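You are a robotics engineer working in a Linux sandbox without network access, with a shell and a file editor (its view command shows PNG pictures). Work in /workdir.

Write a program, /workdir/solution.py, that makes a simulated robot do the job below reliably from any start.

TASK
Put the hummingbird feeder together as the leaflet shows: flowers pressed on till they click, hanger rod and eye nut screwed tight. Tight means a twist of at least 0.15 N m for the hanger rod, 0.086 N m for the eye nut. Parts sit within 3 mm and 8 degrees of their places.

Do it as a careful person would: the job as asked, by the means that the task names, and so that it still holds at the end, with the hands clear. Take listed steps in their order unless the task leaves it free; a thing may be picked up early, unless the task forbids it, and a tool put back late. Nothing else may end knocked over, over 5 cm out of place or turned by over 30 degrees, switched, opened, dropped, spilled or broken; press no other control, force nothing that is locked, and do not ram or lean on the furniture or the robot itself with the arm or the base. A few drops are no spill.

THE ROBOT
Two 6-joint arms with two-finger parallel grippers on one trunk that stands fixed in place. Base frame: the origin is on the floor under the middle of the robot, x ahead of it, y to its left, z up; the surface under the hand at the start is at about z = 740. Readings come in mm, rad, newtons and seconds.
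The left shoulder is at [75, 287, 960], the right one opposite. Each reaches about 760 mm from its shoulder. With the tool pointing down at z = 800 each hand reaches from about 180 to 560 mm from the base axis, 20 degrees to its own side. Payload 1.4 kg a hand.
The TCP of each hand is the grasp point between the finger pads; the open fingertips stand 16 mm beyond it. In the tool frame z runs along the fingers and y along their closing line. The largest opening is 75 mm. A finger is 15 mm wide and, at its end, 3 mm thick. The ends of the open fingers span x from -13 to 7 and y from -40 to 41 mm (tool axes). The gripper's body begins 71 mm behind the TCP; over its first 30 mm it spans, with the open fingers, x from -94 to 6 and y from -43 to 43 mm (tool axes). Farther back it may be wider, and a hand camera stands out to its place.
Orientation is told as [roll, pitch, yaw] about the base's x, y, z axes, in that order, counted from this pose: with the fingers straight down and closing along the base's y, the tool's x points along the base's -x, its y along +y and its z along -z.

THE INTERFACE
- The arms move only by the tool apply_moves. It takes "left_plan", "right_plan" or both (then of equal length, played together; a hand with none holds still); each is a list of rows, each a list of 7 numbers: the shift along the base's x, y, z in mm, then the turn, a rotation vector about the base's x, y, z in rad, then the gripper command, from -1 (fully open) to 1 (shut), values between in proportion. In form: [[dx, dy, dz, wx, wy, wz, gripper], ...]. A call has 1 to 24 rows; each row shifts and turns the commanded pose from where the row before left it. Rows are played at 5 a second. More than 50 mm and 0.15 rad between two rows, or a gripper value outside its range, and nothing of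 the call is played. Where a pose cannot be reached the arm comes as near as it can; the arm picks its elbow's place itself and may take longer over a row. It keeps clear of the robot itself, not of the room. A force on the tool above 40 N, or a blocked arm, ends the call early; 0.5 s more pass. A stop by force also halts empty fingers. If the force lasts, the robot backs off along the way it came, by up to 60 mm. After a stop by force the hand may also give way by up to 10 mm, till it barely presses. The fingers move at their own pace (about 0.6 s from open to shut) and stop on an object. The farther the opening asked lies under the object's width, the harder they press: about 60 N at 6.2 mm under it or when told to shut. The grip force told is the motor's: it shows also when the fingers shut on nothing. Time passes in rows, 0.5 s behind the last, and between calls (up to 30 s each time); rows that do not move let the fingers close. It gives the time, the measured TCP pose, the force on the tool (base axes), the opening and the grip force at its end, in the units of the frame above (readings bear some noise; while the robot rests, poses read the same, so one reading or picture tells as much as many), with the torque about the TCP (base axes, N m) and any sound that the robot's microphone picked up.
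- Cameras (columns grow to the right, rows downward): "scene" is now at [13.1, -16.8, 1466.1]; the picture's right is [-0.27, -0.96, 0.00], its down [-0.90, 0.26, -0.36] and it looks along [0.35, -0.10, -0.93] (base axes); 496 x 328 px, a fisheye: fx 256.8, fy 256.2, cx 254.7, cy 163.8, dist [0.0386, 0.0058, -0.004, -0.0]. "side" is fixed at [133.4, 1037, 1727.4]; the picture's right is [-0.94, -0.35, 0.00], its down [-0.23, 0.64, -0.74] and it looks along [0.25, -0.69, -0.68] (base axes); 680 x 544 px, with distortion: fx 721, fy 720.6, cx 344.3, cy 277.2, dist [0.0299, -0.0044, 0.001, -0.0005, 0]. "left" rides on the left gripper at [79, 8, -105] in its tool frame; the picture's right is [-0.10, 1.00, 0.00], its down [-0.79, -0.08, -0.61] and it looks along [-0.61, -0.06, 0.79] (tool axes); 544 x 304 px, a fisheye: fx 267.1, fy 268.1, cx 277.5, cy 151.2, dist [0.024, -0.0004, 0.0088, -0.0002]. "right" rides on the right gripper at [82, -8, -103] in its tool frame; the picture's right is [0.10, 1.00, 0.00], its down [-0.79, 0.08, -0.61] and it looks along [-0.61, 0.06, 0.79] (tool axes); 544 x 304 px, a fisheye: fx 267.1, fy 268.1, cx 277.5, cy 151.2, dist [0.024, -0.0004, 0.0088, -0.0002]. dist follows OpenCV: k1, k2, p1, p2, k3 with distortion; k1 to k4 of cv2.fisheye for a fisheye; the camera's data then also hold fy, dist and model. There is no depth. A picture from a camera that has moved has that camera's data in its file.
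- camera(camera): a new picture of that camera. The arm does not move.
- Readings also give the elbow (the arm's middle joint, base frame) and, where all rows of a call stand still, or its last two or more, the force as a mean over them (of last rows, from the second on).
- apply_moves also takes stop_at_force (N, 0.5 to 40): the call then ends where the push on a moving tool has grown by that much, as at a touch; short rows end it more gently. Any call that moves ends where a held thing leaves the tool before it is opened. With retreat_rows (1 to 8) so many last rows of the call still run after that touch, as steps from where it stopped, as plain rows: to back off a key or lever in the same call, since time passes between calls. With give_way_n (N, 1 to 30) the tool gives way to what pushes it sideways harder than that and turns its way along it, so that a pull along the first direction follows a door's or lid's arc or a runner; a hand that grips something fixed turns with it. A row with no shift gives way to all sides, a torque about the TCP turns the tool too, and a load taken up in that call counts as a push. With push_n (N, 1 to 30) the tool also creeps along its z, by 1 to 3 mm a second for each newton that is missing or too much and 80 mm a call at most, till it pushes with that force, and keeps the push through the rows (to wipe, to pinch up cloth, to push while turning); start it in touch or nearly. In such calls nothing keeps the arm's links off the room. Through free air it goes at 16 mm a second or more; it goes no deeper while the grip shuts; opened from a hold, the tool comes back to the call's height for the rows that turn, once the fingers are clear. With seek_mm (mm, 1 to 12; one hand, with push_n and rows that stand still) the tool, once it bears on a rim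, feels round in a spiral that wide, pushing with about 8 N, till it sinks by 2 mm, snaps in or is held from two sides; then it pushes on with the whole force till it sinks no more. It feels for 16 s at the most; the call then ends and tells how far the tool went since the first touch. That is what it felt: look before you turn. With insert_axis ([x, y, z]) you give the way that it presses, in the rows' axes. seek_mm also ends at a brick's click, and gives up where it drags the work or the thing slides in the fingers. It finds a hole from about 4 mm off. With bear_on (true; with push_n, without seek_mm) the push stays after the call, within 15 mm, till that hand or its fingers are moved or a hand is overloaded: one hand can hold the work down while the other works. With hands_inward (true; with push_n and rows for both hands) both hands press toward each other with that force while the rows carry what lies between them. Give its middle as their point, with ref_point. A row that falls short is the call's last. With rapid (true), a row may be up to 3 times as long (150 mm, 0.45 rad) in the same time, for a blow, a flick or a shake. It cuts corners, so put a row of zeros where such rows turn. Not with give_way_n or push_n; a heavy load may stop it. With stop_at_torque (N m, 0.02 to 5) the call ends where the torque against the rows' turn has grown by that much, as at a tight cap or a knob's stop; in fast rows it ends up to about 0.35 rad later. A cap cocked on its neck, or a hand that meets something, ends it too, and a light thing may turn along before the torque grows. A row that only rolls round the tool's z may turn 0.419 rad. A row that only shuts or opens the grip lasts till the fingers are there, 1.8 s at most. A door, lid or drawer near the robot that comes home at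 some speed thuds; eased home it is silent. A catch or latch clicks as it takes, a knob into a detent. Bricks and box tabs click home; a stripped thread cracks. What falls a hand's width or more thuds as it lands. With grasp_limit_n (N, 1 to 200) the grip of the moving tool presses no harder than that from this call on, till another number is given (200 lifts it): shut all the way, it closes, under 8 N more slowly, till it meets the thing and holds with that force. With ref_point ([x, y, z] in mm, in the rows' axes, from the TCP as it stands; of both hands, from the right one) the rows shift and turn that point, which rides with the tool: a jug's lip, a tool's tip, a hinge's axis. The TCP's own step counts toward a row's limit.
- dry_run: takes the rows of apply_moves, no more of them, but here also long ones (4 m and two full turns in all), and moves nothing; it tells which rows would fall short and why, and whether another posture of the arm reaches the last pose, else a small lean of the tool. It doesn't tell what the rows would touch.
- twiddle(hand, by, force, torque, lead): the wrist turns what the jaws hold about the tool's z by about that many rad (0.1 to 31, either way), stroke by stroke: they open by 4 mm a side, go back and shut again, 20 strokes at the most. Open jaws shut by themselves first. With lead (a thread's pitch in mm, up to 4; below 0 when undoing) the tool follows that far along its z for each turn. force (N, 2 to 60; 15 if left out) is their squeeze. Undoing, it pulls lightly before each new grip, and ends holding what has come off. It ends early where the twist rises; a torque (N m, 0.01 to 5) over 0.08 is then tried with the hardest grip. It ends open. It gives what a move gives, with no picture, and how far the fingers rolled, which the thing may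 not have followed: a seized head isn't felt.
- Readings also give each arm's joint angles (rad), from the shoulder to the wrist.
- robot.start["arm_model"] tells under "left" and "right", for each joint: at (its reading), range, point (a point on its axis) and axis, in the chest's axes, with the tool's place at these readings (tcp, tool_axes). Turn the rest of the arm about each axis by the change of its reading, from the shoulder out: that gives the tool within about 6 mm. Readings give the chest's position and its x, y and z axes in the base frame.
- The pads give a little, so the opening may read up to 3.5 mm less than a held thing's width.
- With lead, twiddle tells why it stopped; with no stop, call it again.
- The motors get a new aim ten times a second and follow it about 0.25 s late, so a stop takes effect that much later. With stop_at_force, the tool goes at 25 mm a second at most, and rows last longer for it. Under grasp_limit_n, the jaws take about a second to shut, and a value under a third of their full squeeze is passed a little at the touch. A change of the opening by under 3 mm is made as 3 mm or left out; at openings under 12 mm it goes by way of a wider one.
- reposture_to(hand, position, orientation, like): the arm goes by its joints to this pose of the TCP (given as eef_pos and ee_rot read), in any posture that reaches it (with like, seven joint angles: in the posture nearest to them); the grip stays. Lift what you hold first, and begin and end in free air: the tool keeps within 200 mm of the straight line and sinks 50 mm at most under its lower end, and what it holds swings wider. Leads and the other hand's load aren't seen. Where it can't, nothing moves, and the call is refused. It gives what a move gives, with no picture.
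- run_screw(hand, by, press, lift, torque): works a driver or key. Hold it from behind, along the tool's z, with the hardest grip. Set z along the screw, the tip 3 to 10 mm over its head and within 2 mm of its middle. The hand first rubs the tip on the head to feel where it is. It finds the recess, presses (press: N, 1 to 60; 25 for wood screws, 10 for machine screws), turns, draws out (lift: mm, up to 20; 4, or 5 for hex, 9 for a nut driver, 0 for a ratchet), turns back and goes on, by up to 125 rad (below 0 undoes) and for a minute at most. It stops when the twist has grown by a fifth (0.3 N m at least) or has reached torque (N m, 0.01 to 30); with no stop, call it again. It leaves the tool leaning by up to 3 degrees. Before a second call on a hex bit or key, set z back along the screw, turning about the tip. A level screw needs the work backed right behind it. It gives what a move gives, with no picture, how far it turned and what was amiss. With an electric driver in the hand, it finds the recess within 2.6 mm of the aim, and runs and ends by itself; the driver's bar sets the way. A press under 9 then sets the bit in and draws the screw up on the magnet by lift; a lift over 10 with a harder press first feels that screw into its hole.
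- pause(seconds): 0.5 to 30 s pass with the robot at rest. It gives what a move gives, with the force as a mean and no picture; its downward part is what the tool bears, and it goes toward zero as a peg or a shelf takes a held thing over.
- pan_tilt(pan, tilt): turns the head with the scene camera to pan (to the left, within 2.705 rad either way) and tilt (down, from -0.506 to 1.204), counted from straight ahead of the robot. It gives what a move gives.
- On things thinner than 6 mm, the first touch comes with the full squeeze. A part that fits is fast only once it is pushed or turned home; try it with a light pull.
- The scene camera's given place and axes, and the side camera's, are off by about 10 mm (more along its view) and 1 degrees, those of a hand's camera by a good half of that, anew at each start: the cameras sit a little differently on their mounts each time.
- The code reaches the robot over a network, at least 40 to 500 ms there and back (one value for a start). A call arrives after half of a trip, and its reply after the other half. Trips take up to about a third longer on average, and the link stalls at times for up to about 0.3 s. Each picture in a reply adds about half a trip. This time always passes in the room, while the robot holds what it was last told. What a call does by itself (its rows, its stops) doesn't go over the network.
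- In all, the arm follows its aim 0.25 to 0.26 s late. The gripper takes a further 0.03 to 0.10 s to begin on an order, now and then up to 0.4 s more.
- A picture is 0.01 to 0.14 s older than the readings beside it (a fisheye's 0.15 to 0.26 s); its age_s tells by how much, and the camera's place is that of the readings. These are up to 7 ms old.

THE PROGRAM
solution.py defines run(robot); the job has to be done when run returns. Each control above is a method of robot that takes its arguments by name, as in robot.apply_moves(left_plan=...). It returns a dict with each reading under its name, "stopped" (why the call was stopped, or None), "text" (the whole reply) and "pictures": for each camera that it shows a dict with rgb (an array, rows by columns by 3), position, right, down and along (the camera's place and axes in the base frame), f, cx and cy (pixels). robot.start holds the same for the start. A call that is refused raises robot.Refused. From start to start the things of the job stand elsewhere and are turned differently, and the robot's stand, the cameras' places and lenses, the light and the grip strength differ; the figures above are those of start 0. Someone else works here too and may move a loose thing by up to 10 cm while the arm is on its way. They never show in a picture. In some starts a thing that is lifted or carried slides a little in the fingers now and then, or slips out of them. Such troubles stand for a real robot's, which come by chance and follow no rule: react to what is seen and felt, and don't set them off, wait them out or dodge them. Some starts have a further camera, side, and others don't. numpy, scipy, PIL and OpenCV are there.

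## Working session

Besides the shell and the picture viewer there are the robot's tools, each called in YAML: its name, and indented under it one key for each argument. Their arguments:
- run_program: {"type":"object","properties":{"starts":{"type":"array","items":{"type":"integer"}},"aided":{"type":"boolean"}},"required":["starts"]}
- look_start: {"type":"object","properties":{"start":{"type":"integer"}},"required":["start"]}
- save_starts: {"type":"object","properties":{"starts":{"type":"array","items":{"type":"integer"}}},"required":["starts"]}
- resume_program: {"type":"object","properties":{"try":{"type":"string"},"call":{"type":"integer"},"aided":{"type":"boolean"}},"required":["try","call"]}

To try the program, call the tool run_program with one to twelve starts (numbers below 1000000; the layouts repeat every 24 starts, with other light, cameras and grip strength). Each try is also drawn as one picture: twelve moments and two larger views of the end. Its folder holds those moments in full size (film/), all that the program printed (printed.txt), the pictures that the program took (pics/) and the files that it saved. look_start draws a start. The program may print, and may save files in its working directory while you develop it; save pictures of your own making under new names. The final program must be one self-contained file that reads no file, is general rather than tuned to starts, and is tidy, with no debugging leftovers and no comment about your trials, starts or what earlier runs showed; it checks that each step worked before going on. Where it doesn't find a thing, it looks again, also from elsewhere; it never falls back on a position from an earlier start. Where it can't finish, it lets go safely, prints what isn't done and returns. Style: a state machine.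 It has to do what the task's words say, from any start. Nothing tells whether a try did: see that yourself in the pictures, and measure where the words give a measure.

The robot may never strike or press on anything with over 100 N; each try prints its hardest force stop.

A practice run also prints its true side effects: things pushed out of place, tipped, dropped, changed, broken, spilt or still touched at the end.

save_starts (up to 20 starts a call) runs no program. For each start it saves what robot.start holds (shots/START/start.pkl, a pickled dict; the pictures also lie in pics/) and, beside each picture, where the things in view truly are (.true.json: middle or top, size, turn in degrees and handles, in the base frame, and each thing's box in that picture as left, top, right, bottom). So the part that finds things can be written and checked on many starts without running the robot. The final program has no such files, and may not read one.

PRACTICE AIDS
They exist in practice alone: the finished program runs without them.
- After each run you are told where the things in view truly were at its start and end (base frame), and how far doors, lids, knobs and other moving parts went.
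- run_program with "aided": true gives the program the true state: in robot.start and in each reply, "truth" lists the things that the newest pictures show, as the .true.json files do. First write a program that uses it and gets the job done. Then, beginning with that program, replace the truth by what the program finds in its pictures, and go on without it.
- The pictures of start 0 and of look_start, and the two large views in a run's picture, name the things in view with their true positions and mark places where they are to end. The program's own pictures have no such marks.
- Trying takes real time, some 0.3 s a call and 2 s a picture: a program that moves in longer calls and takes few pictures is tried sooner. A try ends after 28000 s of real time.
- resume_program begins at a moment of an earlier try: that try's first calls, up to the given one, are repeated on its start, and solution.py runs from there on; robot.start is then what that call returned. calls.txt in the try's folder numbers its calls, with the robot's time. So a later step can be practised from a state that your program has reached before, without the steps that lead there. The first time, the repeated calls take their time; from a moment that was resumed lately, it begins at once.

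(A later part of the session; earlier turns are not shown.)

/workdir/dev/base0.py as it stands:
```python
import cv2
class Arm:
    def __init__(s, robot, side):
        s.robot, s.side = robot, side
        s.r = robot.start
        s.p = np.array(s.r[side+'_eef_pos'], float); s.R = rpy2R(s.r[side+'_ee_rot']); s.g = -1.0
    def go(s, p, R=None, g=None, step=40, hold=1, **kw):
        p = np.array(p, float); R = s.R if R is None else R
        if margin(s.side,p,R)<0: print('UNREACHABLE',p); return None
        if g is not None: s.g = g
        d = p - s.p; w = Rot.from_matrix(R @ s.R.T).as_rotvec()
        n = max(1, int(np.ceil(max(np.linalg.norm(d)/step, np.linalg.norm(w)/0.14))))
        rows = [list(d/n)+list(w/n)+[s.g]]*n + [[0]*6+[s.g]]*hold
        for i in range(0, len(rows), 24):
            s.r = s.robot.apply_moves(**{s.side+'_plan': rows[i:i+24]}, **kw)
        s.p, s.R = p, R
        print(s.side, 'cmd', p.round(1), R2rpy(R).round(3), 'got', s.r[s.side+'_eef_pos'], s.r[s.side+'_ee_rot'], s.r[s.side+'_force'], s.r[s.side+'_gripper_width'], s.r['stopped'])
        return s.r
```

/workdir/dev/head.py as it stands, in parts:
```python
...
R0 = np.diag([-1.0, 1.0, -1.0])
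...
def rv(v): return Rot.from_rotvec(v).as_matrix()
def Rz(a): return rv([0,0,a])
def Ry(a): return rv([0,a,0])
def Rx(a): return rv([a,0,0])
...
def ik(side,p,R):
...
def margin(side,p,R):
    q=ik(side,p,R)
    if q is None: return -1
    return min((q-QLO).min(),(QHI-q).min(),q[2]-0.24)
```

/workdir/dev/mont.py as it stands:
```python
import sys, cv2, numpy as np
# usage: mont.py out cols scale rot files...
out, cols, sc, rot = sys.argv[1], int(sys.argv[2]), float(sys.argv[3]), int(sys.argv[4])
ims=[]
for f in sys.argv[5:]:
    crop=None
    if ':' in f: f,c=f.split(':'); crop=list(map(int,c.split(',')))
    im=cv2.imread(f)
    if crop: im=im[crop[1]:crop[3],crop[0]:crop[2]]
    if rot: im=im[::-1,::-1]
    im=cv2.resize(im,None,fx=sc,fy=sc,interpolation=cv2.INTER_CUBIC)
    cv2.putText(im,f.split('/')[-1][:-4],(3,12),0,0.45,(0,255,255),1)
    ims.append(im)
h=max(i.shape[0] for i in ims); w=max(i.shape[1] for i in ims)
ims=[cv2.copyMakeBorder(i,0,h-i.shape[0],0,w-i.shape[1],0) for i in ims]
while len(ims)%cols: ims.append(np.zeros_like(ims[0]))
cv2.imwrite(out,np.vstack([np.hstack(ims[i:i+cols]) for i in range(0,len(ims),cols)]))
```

View /tmp/m.png

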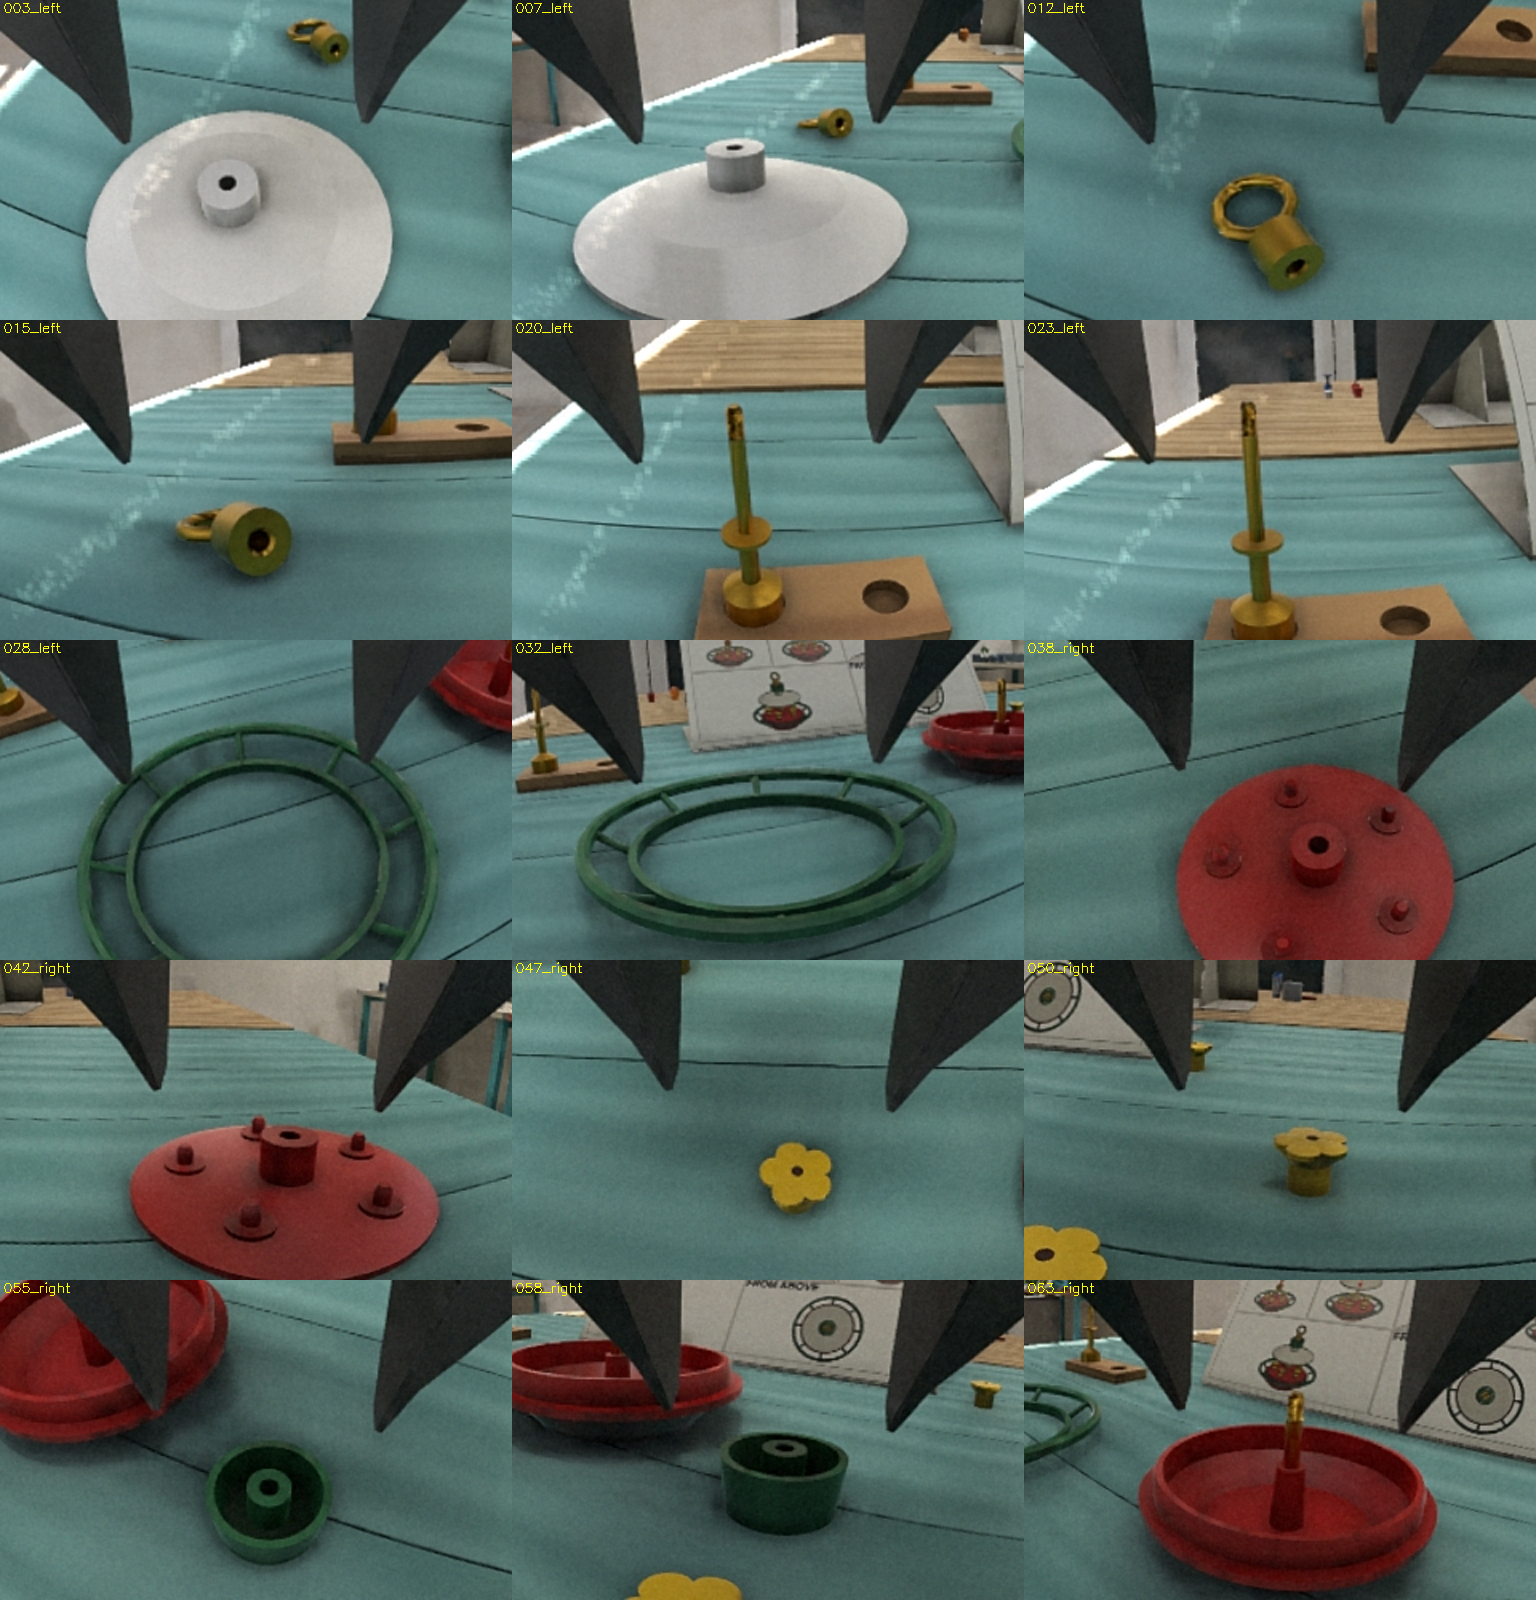

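```bash
cd /workdir; python3 - <<'E'
import json,glob,collections
S=collections.defaultdict(set)
for f in glob.glob('shots/*/pics/*.true.json'):
    for t in json.load(open(f))['things']: S[t['name']].add((tuple(t['size']),tuple(t['foot_top_z'])))
for k,v in S.items(): print(k,v)
E
cat dev/head.py dev/base0.py > solution.py; cat >> solution.py <<'E'
import pickle
LOG=[]
def run(robot):
    L = Arm(robot,'left')
    def qq(r): return np.array(r['left_joint angles'])[[0,1,3,4,5,6]]
    def step(d,n=1,hold=0,tag='',**kw):
        r=robot.apply_moves(left_plan=[list(np.array(d)/n)+[0,0,0,-1]]*n+[[0]*6+[-1]]*hold,**kw)
        L.p=L.p+d
        e=ik('left',L.p,L.R)-qq(r)
        LOG.append((tag,L.p.copy(),L.R.copy(),{k:v for k,v in r.items() if k not in('pictures','truth')}))
        print(tag,r['t'],(L.p-[350,100,900]).round(1),(np.array(r['left_eef_pos'])-[350,100,900]).round(1),(e*1000).round(0),r['left_force'],r['stopped'] or '')
    L.go([350,100,900],Rz(-0.5)@R0)
    for i in range(3): step([0,0,0],tag='zero')
    for i in range(10): step([0,0,3],tag='up')
    for i in range(10): step([0,0,-3],tag='dn')
    for i in range(6): step([3,0,0],tag='x')
    for i in range(6): step([-3,0,0],tag='-x')
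    for i in range(3): step([0,0,0],hold=10,tag='zero')
    step([0,0,-40],n=1,tag='fast'); step([0,0,0],hold=5,tag='zero')
    step([0,0,40],n=10,tag='slow'); step([0,0,0],hold=5,tag='zero')
    pickle.dump(LOG,open('log.pkl','wb'))
E
```

```text
nectar dish {((146.0, 146.0, 73.0), (740.0, 813.0))}
perch ring {((192.0, 192.0, 20.0), (740.0, 760.0))}
feeder cover {((132.0, 132.0, 24.0), (740.0, 764.0))}
rain guard {((140.0, 140.0, 34.0), (740.0, 774.0))}
ant moat {((46.0, 46.0, 23.0), (740.0, 763.0))}
feeding flower {((27.0, 27.0, 19.0), (740.0, 759.0))}
hanger rod {((26.0, 26.0, 105.0), (745.0, 850.0))}
eye nut {((35.0, 20.0, 50.0), (731.0, 764.0)), ((35.0, 20.0, 50.0), (732.0, 763.0))}
drilled block {((110.0, 50.0, 13.0), (740.0, 753.0))}
```

run_program:
  starts: [0]

```text
start 0: the program ran to its end; ended at 44 s after 43 calls; force stops 0; side effects: none; picture: runs/006_start0/film.png
truly, at the start (base frame, mm): nectar dish middle [528.0, -49.0, 776.0], turned -84.0 degrees; perch ring middle [460.0, 187.0, 750.0], turned -101.0 degrees; feeder cover middle [519.0, -503.0, 752.0], turned 17.0 degrees; rain guard middle [398.0, 409.0, 757.0], turned 158.0 degrees; ant moat middle [481.0, -171.0, 752.0], turned 84.0 degrees; feeding flower middle [400.0, -182.0, 749.0], turned 77.0 degrees; feeding flower middle [460.0, -284.0, 749.0], turned 69.0 degrees; feeding flower middle [537.0, -340.0, 749.0], turned -39.0 degrees; feeding flower middle [379.0, -302.0, 749.0], turned 66.0 degrees; feeding flower middle [697.0, -261.0, 749.0], turned 22.0 degrees; hanger rod middle [659.0, 346.0, 797.0], turned -86.0 degrees; eye nut middle [539.0, 400.0, 748.0], turned 129.0 degrees
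truly, at the end (base frame, mm): nectar dish middle [528.0, -49.0, 776.0], turned -84.0 degrees; perch ring middle [460.0, 187.0, 750.0], turned -101.0 degrees; feeder cover middle [519.0, -503.0, 752.0], turned 17.0 degrees; rain guard middle [398.0, 409.0, 757.0], turned 158.0 degrees; ant moat middle [481.0, -171.0, 752.0], turned 84.0 degrees; feeding flower middle [400.0, -182.0, 749.0], turned 77.0 degrees; feeding flower middle [460.0, -284.0, 749.0], turned 69.0 degrees; feeding flower middle [537.0, -340.0, 749.0], turned -39.0 degrees; feeding flower middle [379.0, -302.0, 749.0], turned 66.0 degrees; feeding flower middle [697.0, -261.0, 749.0], turned 22.0 degrees; hanger rod middle [659.0, 346.0, 797.0], turned -86.0 degrees; eye nut middle [539.0, 400.0, 748.0], turned 129.0 degrees; drilled block middle [661.0, 316.0, 746.0], turned -86.0 degrees
 9. -13.] [-0.8, 0.0, -1.4] 
dn 13.1 [ 0.  0. 24.] [-3.4 -2.1 21.9] [ -5. -11.   5. -11.   9. -13.] [0.5, -0.8, -1.1] 
dn 13.8 [ 0.  0. 21.] [-1.5 -3.5 21.4] [ -5. -10.  15. -12.   9. -13.] [2.4, -2.2, 1.7] 
dn 14.6 [ 0.  0. 18.] [-1.8 -3.1 18.6] [ -5.  -8.  14. -13.   9. -13.] [2.1, -1.9, 1.6] 
dn 15.4 [ 0.  0. 15.] [-1.2 -3.4 16.9] [ -5.  -6.  16. -15.   9. -13.] [2.5, -1.8, 1.0] 
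dn 16.1 [ 0.  0. 12.] [-1.8 -3.1 13.5] [ -5.  -5.  14. -12.   9. -13.] [1.4, -1.3, 0.5] 
dn 16.9 [0. 0. 9.] [-0.5 -4.1 12.5] [ -5.  -3.  21. -14.   9. -13.] [2.6, -0.8, 1.1] 
dn 17.7 [0. 0. 6.] [-0.3 -4.2 10.6] [ -5.  -1.  21. -17.   9. -13.] [0.6, -1.4, 0.6] 
dn 18.4 [0. 0. 3.] [-0.5 -3.9  7.2] [ -5.   2.  17. -13.   9. -13.] [1.1, -1.2, 1.6] 
dn 19.2 [0. 0. 0.] [-0.9 -3.7  4.8] [ -5.   2.  16. -14.   9. -13.] [1.3, -0.9, 1.9] 
x 19.9 [3. 0. 0.] [-0.7 -3.6  4.6] [ -9.  12.   1.  -7.   9. -15.] [-2.2, 1.0, 0.3] 
x 20.7 [6. 0. 0.] [ 0.3 -2.   3.2] [ -8.  18. -14.  -2.   9. -15.] [-3.6, 2.5, -0.1] 
x 21.5 [9. 0. 0.] [ 4.6 -2.8  3.6] [ -6.  19. -14.   3.   9. -16.] [-3.8, 2.2, -1.1] 
x 22.2 [12.  0.  0.] [ 9.8 -3.3  3.6] [ -5.  15.  -9.   5.   9. -15.] [-5.5, 1.6, -0.6] 
x 23.0 [15.  0.  0.] [10.8 -3.5  2.2] [ -7.  17. -17.   8.   9. -17.] [-4.4, 1.5, -1.5] 
x 23.8 [18.  0.  0.] [15.1 -4.1  2.7] [ -8.  17. -13.   9.   9. -16.] [-4.2, 2.3, -1.3] 
-x 24.5 [15.  0.  0.] [14.8 -4.3  3. ] [ -4.   7.   4.   3.   9. -12.] [-1.5, 0.9, -1.0] 
-x 25.3 [12.  0.  0.] [13.  -3.1  1.3] [-0. -4. 11. -2.  9. -8.] [1.7, -1.3, 1.0] 
-x 26.0 [9. 0. 0.] [ 9.7 -2.4 -0.8] [  1. -14.  16.  -8.   9.  -4.] [2.3, -2.5, 0.8] 
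-x 26.8 [6. 0. 0.] [ 6.3 -0.5 -3.6] [  3. -23.  17. -13.   9.  -2.] [2.7, -2.1, 0.2] 
-x 27.6 [3. 0. 0.] [ 2.9  0.9 -5.8] [  7. -28.  15. -12.   9.   2.] [3.9, -2.4, 1.9] 
-x 28.4 [0. 0. 0.] [ 0.4  1.1 -6.5] [  7. -29.  14. -10.   9.   6.] [4.4, -2.9, 0.4] 
zero 31.2 [0. 0. 0.] [ 0.5  1.  -6. ] [  7. -28.  14. -10.   9.   6.] [4.9, -1.9, -0.4] 
zero 33.9 [0. 0. 0.] [ 0.5  1.  -6. ] [  7. -28.  14. -10.   9.   6.] [3.8, -2.2, 0.8] 
zero 36.7 [0. 0. 0.] [ 0.5  1.  -6. ] [  7. -28.  14. -10.   9.   6.] [3.4, -1.5, 0.1] 
fast 37.5 [  0.   0. -40.] [ -2.7   2.8 -32.2] [  6.  13.  11. -36.   9.   6.] [0.9, 0.2, 1.7] 
zero 39.2 [  0.   0. -40.] [  2.2  -0.7 -33.3] [  6.  13.  11. -11.   9.   5.] [0.8, 0.4, 2.2] 
slow 41.9 [0. 0. 0.] [ -3.5   2.9 -12.7] [  4. -26. -19.  12.   9.   6.] [0.6, 0.0, -2.0] 
zero 43.6 [0. 0. 0.] [ -3.    2.5 -11.7] [  4. -26. -14.   9.   9.   5.] [-0.4, 0.6, -2.1]
```

```bash
cd /workdir; cat runs/006_start0/printed.txt; ls runs/006_start0
```

```text
left cmd [350. 100. 900.] [ 0.   0.  -0.5] got [343.6, 98.3, 900.4] [-0.007, 0.016, -0.483] [-2.4, 1.1, -0.7] 75.0 None
zero 2.3 [0. 0. 0.] [-6.  -1.6  0.3] [ -7.   2.  -5. -10.   9. -16.] [-3.3, 1.7, -0.7] 
zero 3.1 [0. 0. 0.] [-5.9 -1.6  0.3] [ -7.   2.  -5. -10.   9. -16.] [-3.9, 3.0, -0.9] 
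zero 3.9 [0. 0. 0.] [-5.9 -1.6  0.3] [ -7.   2.  -5. -10.   9. -16.] [-2.4, 2.0, -0.4] 
up 4.6 [0. 0. 3.] [-5.2 -2.1  1.6] [ -7.  -0.  -9.  -1.   9. -16.] [-3.1, 1.4, -0.6] 
up 5.4 [0. 0. 6.] [-2.6 -3.7  3.9] [ -7.  -1.  -7.   7.   9. -14.] [-3.3, 1.2, -0.5] 
up 6.1 [0. 0. 9.] [-3.1 -3.   6.2] [ -7.  -3.  -9.   7.   9. -13.] [-3.0, 1.6, -1.1] 
up 6.9 [ 0.  0. 12.] [-4.2 -2.1  7.4] [ -5.  -5. -12.   9.   9. -13.] [-1.2, 0.3, -1.4] 
up 7.7 [ 0.  0. 15.] [-4.1 -2.2  9.2] [ -7.  -6. -15.  10.   9. -13.] [-1.7, 0.9, -2.4] 
up 8.4 [ 0.  0. 18.] [-3.6 -2.4 11.8] [ -7.  -8. -14.  10.   9. -13.] [-1.5, 0.5, -1.2] 
up 9.2 [ 0.  0. 21.] [-3.4 -1.8 15. ] [ -5. -10. -12.   7.   9. -13.] [-1.6, -0.4, -1.7] 
up 9.9 [ 0.  0. 24.] [-3.7 -1.8 17.4] [ -5. -11. -13.   8.   9. -13.] [-1.5, 0.4, -1.4] 
up 10.7 [ 0.  0. 27.] [-3.  -2.2 20. ] [ -5. -12. -12.   9.   9. -13.] [-1.0, 0.3, -1.3] 
up 11.5 [ 0.  0. 30.] [-4.1 -1.7 21.9] [ -5. -14. -17.  10.   9. -13.] [-1.2, 0.6, -2.3] 
dn 12.2 [ 0.  0. 27.] [-3.7 -1.9 22.3] [ -5. -12.  -5.  -1.   9. -13.] [-0.8, 0.0, -1.4] 
dn 13.1 [ 0.  0. 24.] [-3.4 -2.1 21.9] [ -5. -11.   5. -11.   9. -13.] [0.5, -0.8, -1.1] 
dn 13.8 [ 0.  0. 21.] [-1.5 -3.5 21.4] [ -5. -10.  15. -12.   9. -13.] [2.4, -2.2, 1.7] 
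dn 14.6 [ 0.  0. 18.] [-1.8 -3.1 18.6] [ -5.  -8.  14. -13.   9. -13.] [2.1, -1.9, 1.6] 
dn 15.4 [ 0.  0. 15.] [-1.2 -3.4 16.9] [ -5.  -6.  16. -15.   9. -13.] [2.5, -1.8, 1.0] 
dn 16.1 [ 0.  0. 12.] [-1.8 -3.1 13.5] [ -5.  -5.  14. -12.   9. -13.] [1.4, -1.3, 0.5] 
dn 16.9 [0. 0. 9.] [-0.5 -4.1 12.5] [ -5.  -3.  21. -14.   9. -13.] [2.6, -0.8, 1.1] 
dn 17.7 [0. 0. 6.] [-0.3 -4.2 10.6] [ -5.  -1.  21. -17.   9. -13.] [0.6, -1.4, 0.6] 
dn 18.4 [0. 0. 3.] [-0.5 -3.9  7.2] [ -5.   2.  17. -13.   9. -13.] [1.1, -1.2, 1.6] 
dn 19.2 [0. 0. 0.] [-0.9 -3.7  4.8] [ -5.   2.  16. -14.   9. -13.] [1.3, -0.9, 1.9] 
x 19.9 [3. 0. 0.] [-0.7 -3.6  4.6] [ -9.  12.   1.  -7.   9. -15.] [-2.2, 1.0, 0.3] 
x 20.7 [6. 0. 0.] [ 0.3 -2.   3.2] [ -8.  18. -14.  -2.   9. -15.] [-3.6, 2.5, -0.1] 
x 21.5 [9. 0. 0.] [ 4.6 -2.8  3.6] [ -6.  19. -14.   3.   9. -16.] [-3.8, 2.2, -1.1] 
x 22.2 [12.  0.  0.] [ 9.8 -3.3  3.6] [ -5.  15.  -9.   5.   9. -15.] [-5.5, 1.6, -0.6] 
x 23.0 [15.  0.  0.] [10.8 -3.5  2.2] [ -7.  17. -17.   8.   9. -17.] [-4.4, 1.5, -1.5] 
x 23.8 [18.  0.  0.] [15.1 -4.1  2.7] [ -8.  17. -13.   9.   9. -16.] [-4.2, 2.3, -1.3] 
-x 24.5 [15.  0.  0.] [14.8 -4.3  3. ] [ -4.   7.   4.   3.   9. -12.] [-1.5, 0.9, -1.0] 
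-x 25.3 [12.  0.  0.] [13.  -3.1  1.3] [-0. -4. 11. -2.  9. -8.] [1.7, -1.3, 1.0] 
-x 26.0 [9. 0. 0.] [ 9.7 -2.4 -0.8] [  1. -14.  16.  -8.   9.  -4.] [2.3, -2.5, 0.8] 
-x 26.8 [6. 0. 0.] [ 6.3 -0.5 -3.6] [  3. -23.  17. -13.   9.  -2.] [2.7, -2.1, 0.2] 
-x 27.6 [3. 0. 0.] [ 2.9  0.9 -5.8] [  7. -28.  15. -12.   9.   2.] [3.9, -2.4, 1.9] 
-x 28.4 [0. 0. 0.] [ 0.4  1.1 -6.5] [  7. -29.  14. -10.   9.   6.] [4.4, -2.9, 0.4] 
zero 31.2 [0. 0. 0.] [ 0.5  1.  -6. ] [  7. -28.  14. -10.   9.   6.] [4.9, -1.9, -0.4] 
zero 33.9 [0. 0. 0.] [ 0.5  1.  -6. ] [  7. -28.  14. -10.   9.   6.] [3.8, -2.2, 0.8] 
zero 36.7 [0. 0. 0.] [ 0.5  1.  -6. ] [  7. -28.  14. -10.   9.   6.] [3.4, -1.5, 0.1] 
fast 37.5 [  0.   0. -40.] [ -2.7   2.8 -32.2] [  6.  13.  11. -36.   9.   6.] [0.9, 0.2, 1.7] 
zero 39.2 [  0.   0. -40.] [  2.2  -0.7 -33.3] [  6.  13.  11. -11.   9.   5.] [0.8, 0.4, 2.2] 
slow 41.9 [0. 0. 0.] [ -3.5   2.9 -12.7] [  4. -26. -19.  12.   9.   6.] [0.6, 0.0, -2.0] 
zero 43.6 [0. 0. 0.] [ -3.    2.5 -11.7] [  4. -26. -14.   9.   9.   5.] [-0.4, 0.6, -2.1] 
calls.txt
film
film.png
log.pkl
pics
printed.txt
solution.py
```

```bash
cd /workdir
P=runs/005_start0/pics; python3 dev/mont.py /tmp/m.png 3 4 1 $P/063_right.png:240,40,330,150 $P/023_left.png:250,0,340,160 $P/020_left.png:250,0,340,160 $P/042_right.png:190,20,320,110 $P/050_right.png:210,40,300,110 $P/015_left.png:240,30,340,100
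```

```text
(no output)
```

View /tmp/m.png

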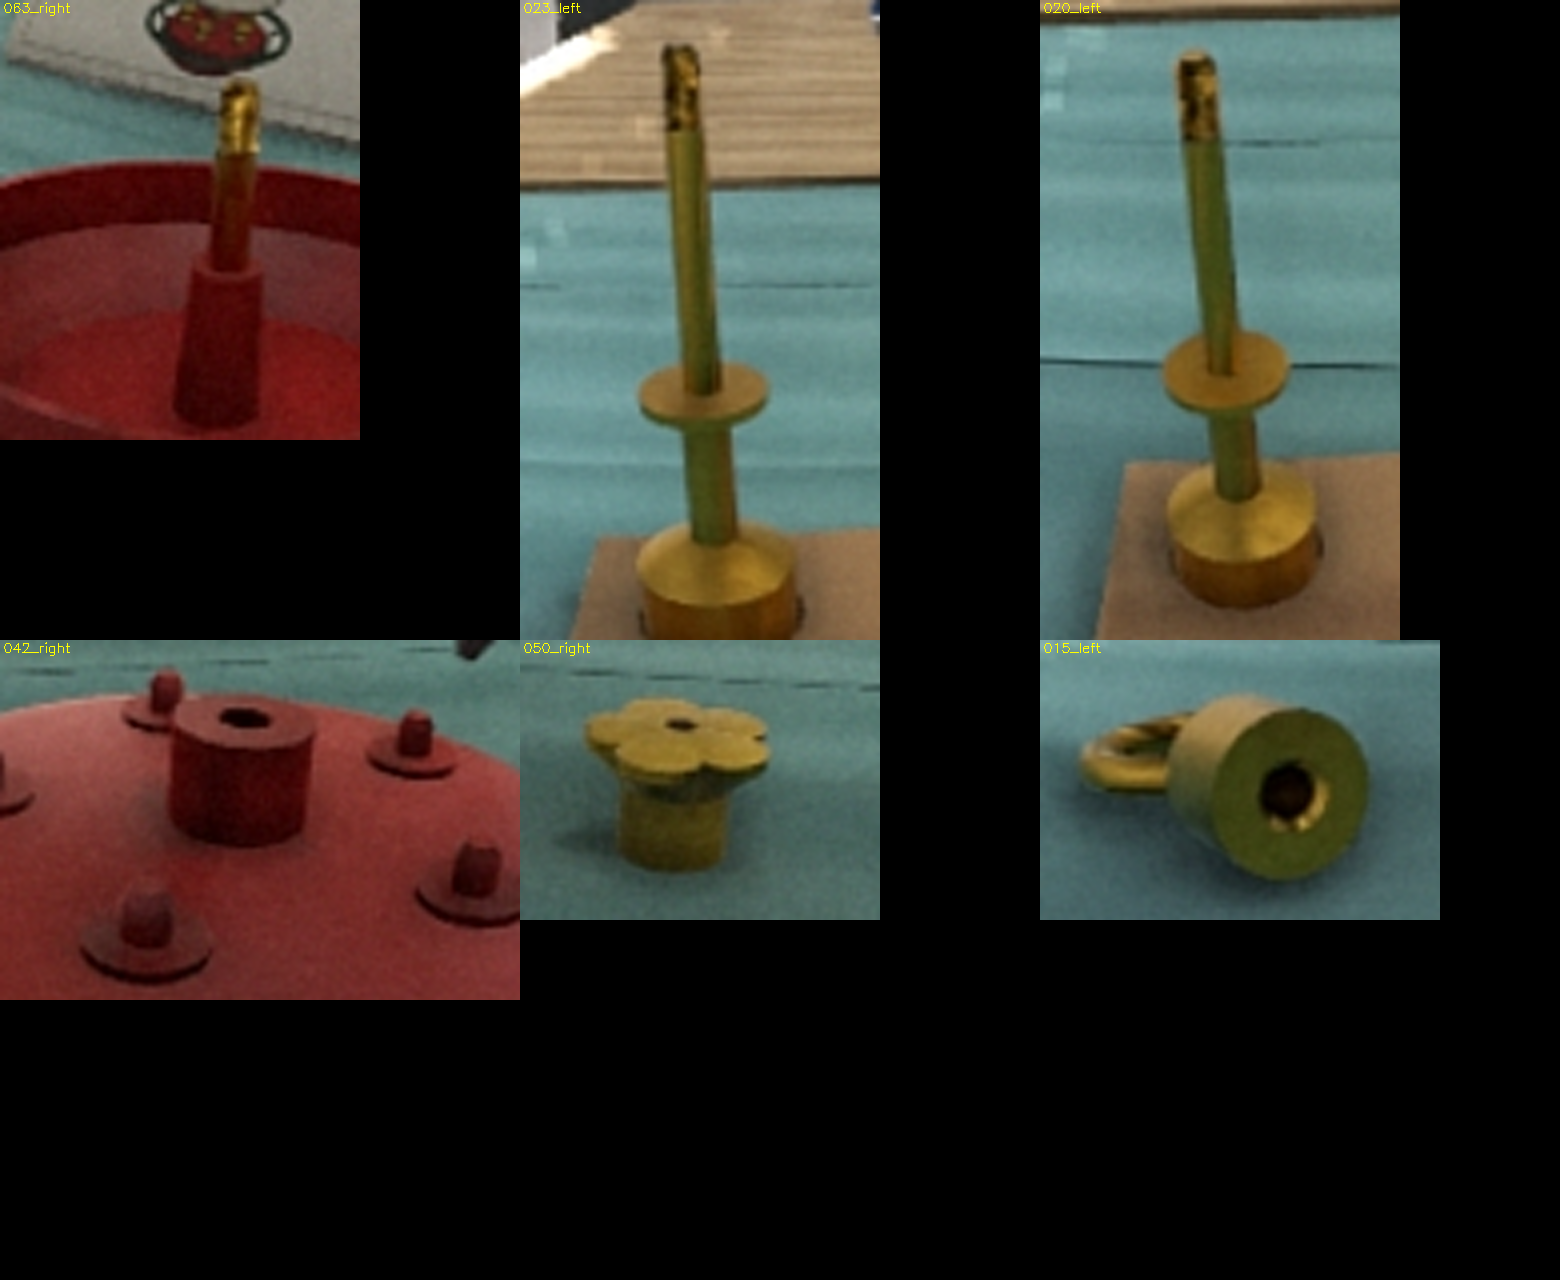

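```bash
cd /workdir; python3 dev/mont.py /tmp/m.png 4 0.7 1 $(for s in $(seq 0 23); do if [ $((s%2)) = 0 ]; then echo shots/$s/pics/000_left.png; else echo shots/$s/pics/000_right.png; fi; done); python3 - <<'E'
import pickle,numpy as np
for s in (0,1,2,3,4):
    d=pickle.load(open(f'/workdir/shots/{s}/start.pkl','rb'))
    from scipy.spatial.transform import Rotation as Rot
    for c in ('left','right','scene'):
        p=d['pictures'][c]
        if c!='scene':
            R=Rot.from_euler('xyz',d[c+'_ee_rot']).as_matrix()@np.diag([-1.,1,-1])
            print(s,c,p['f'],p['cx'],p['cy'],p['dist'],p['rgb'].shape,(R.T@(p['position']-d[c+'_eef_pos'])).round(1),(R.T@p['along']).round(3),(R.T@p['right']).round(3))
        else: print(s,c,p['f'],p['cx'],p['cy'],p['rgb'].shape,p['position'],p['model'])
E
```

```text
0 left 267.1 277.5 151.2 [ 0.024  -0.0004  0.0088 -0.0002] (304, 544, 3) [  78.4    7.3 -105.6] [-0.609 -0.059  0.791] [-0.099  0.995 -0.001]
0 right 267.1 277.5 151.2 [ 0.024  -0.0004  0.0088 -0.0002] (304, 544, 3) [  81.8   -7.7 -102.2] [-0.61   0.059  0.79 ] [0.097 0.995 0.   ]
0 scene 256.8 254.7 163.8 (328, 496, 3) [  13.1  -16.8 1466.1] fisheye
1 left 267.1 277.5 151.2 [ 0.024  -0.0004  0.0088 -0.0002] (304, 544, 3) [  78.8    7.  -105.3] [-0.609 -0.059  0.791] [-0.097  0.995  0.   ]
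1 right 267.1 277.5 151.2 [ 0.024  -0.0004  0.0088 -0.0002] (304, 544, 3) [  81.2   -7.6 -102.5] [-0.609  0.06   0.791] [0.098 0.995 0.   ]
1 scene 256.8 254.7 163.8 (328, 496, 3) [  24.4   25.8 1477.2] fisheye
2 left 267.1 277.5 151.2 [ 0.024  -0.0004  0.0088 -0.0002] (304, 544, 3) [  78.6    7.4 -105.2] [-0.609 -0.06   0.791] [-0.097  0.995  0.   ]
2 right 267.1 277.5 151.2 [ 0.024  -0.0004  0.0088 -0.0002] (304, 544, 3) [  79.2   -7.6 -104.2] [-0.609  0.058  0.791] [0.097 0.995 0.002]
2 scene 256.8 254.7 163.8 (328, 496, 3) [  10.5   23.9 1466.1] fisheye
3 left 267.1 277.5 151.2 [ 0.024  -0.0004  0.0088 -0.0002] (304, 544, 3) [  78.8    7.5 -105.4] [-0.61  -0.058  0.79 ] [-0.098  0.995 -0.002]
3 right 267.1 277.5 151.2 [ 0.024  -0.0004  0.0088 -0.0002] (304, 544, 3) [  79.1   -7.8 -104. ] [-0.608  0.062  0.791] [ 0.098  0.995 -0.002]
3 scene 256.8 254.7 163.8 (328, 496, 3) [  14.6   -9.8 1466.1] fisheye
4 left 267.1 277.5 151.2 [ 0.024  -0.0004  0.0088 -0.0002] (304, 544, 3) [  78.8    7.6 -105.5] [-0.61  -0.059  0.79 ] [-0.096  0.995 -0.   ]
4 right 267.1 277.5 151.2 [ 0.024  -0.0004  0.0088 -0.0002] (304, 544, 3) [  79.2   -7.6 -104.4] [-0.61   0.061  0.79 ] [ 0.099  0.995 -0.001]
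4 scene 256.8 254.7 163.8 (328, 496, 3) [  45.4    8.9 1498.1] fisheye
```

View /tmp/m.png

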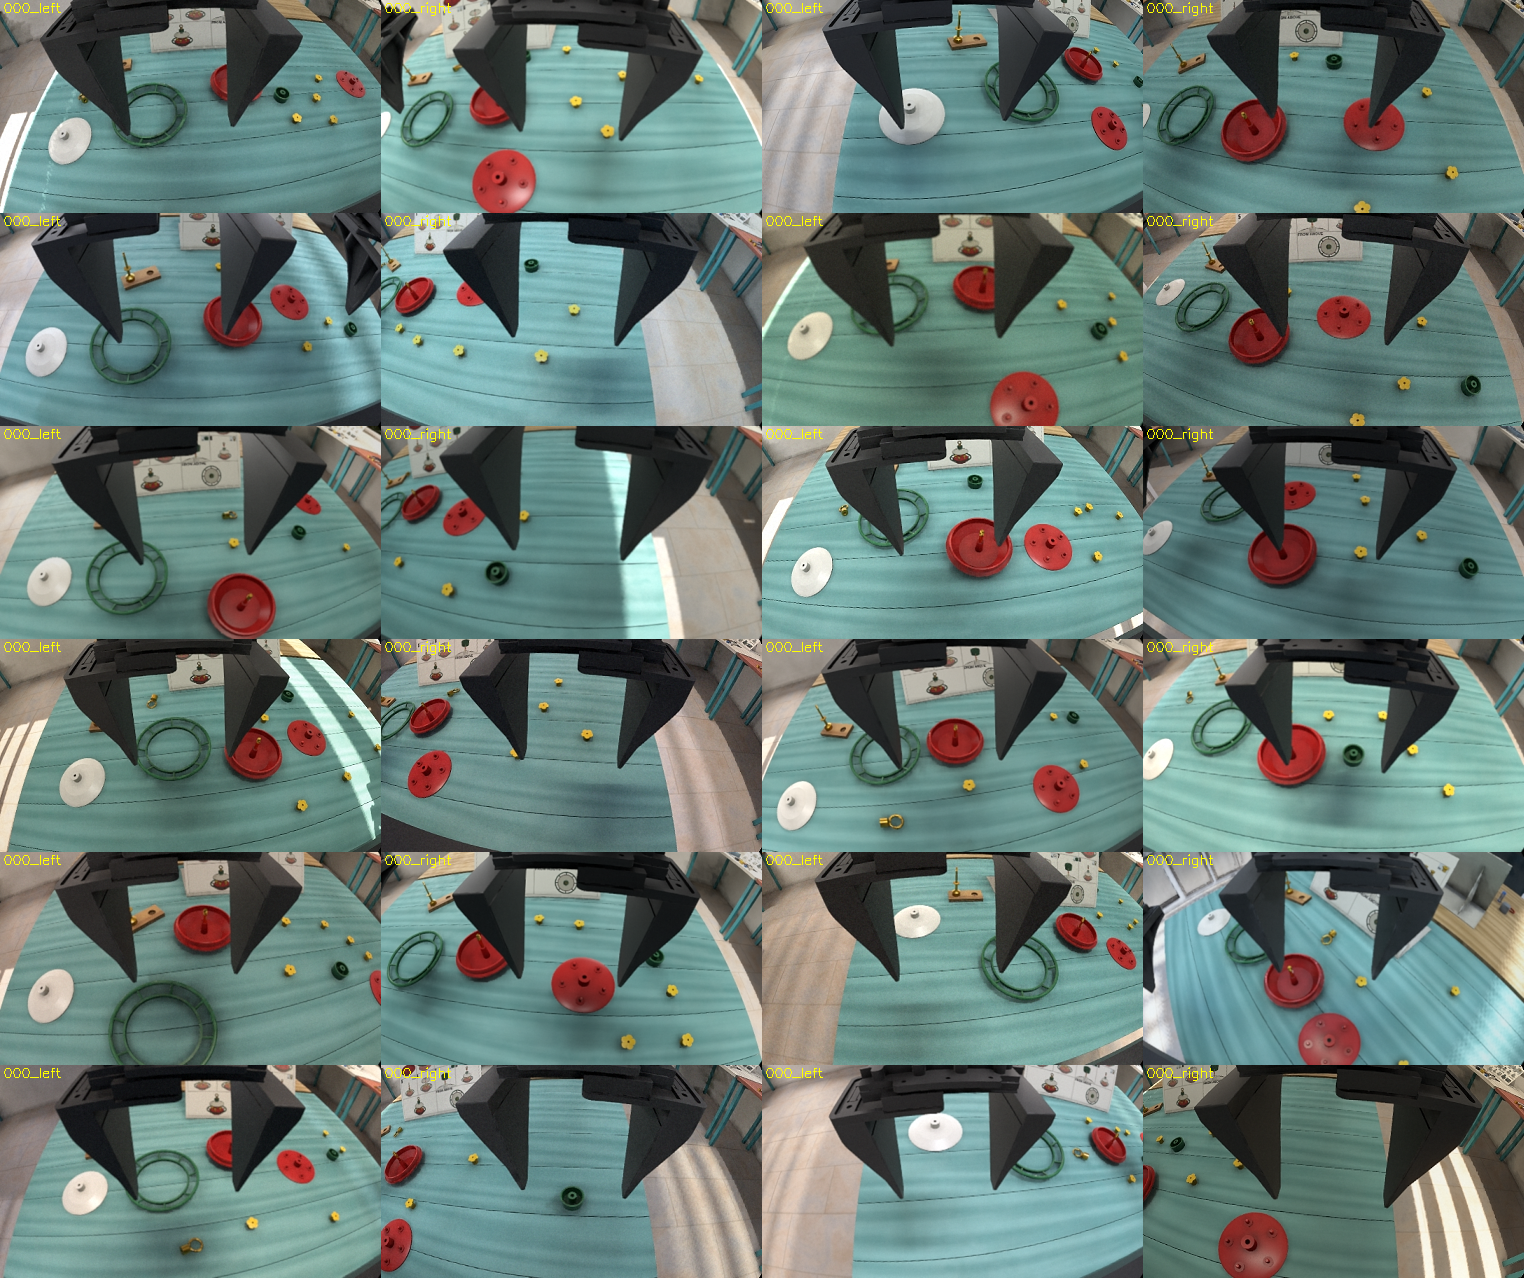

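```bash
cd /workdir; df -h . | tail -1; cat > dev/logger.py <<'E'
import pickle
class Logged:
    def __init__(s, robot):
        s._r = robot; s.start = robot.start; s.Refused = robot.Refused; s.log = [('start', {}, robot.start)]
    def __getattr__(s, n):
        f = getattr(s._r, n)
        def g(**kw):
            r = f(**kw); s.log.append((n, kw, r)); return r
        return g
    def save(s):
        pickle.dump(s.log, open('log.pkl', 'wb'))
E
cat dev/head.py dev/base0.py dev/logger.py > solution.py; cat >> solution.py <<'E'
def run(robot):
    robot = Logged(robot)
    rng = np.random.default_rng(int(robot.start['left_eef_pos'][0]*10))
    A = {s:Arm(robot,s) for s in ('left','right')}
    sg = dict(left=1,right=-1)
    for s in A: A[s].go([280,380*sg[s],980],R0)
    robot.pan_tilt(pan=0,tilt=1.1); r=robot.camera(camera='scene')
    T={t['name']:np.array(t['centre']) for t in r['truth']+robot.start['truth']}
    for s,a in A.items():
        a.go([280,250*sg[s],860],R0)
        for g in (-1,-0.2,0.6,1):
            a.go(a.p,g=g,hold=3); robot.camera(camera=s)
        a.go([280,250*sg[s],950],R0,g=-1)
        names=['nectar dish','perch ring','rain guard'] if s=='left' else ['nectar dish','feeder cover']
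        n=0
        while n<18:
            t=T[rng.choice(names)]+rng.normal(0,30,3)*[1,1,0]
            az=np.arctan2(t[1]-300*sg[s],t[0]-60)
            R=Rz(az+rng.uniform(-1.3,1.3))@Ry(-max(0,rng.uniform(-0.6,0.8)))@Rx(rng.normal(0,0.15))@R0
            d=R@np.array([-0.4,0,0.92]); p=t-d*rng.uniform(220,400)-R@np.array([80,0,-104])
            if p[2]<865 or p[0]>600 or p[0]<230 or p[1]*sg[s]<-130 or margin(s,p,R)<0.05: continue
            if min(margin(s,a.p+(p-a.p)*k,rv(Rot.from_matrix(R@a.R.T).as_rotvec()*k)@a.R) for k in np.linspace(0,1,8))<0.02: continue
            a.go(p,R,hold=3); robot.camera(camera=s); n+=1
        a.go([280,300*sg[s],980],R0); a.go([280,400*sg[s],980],R0)
    robot.save()
E
```

```text
/dev/vda        252G  1.5G   80G   2% /
```

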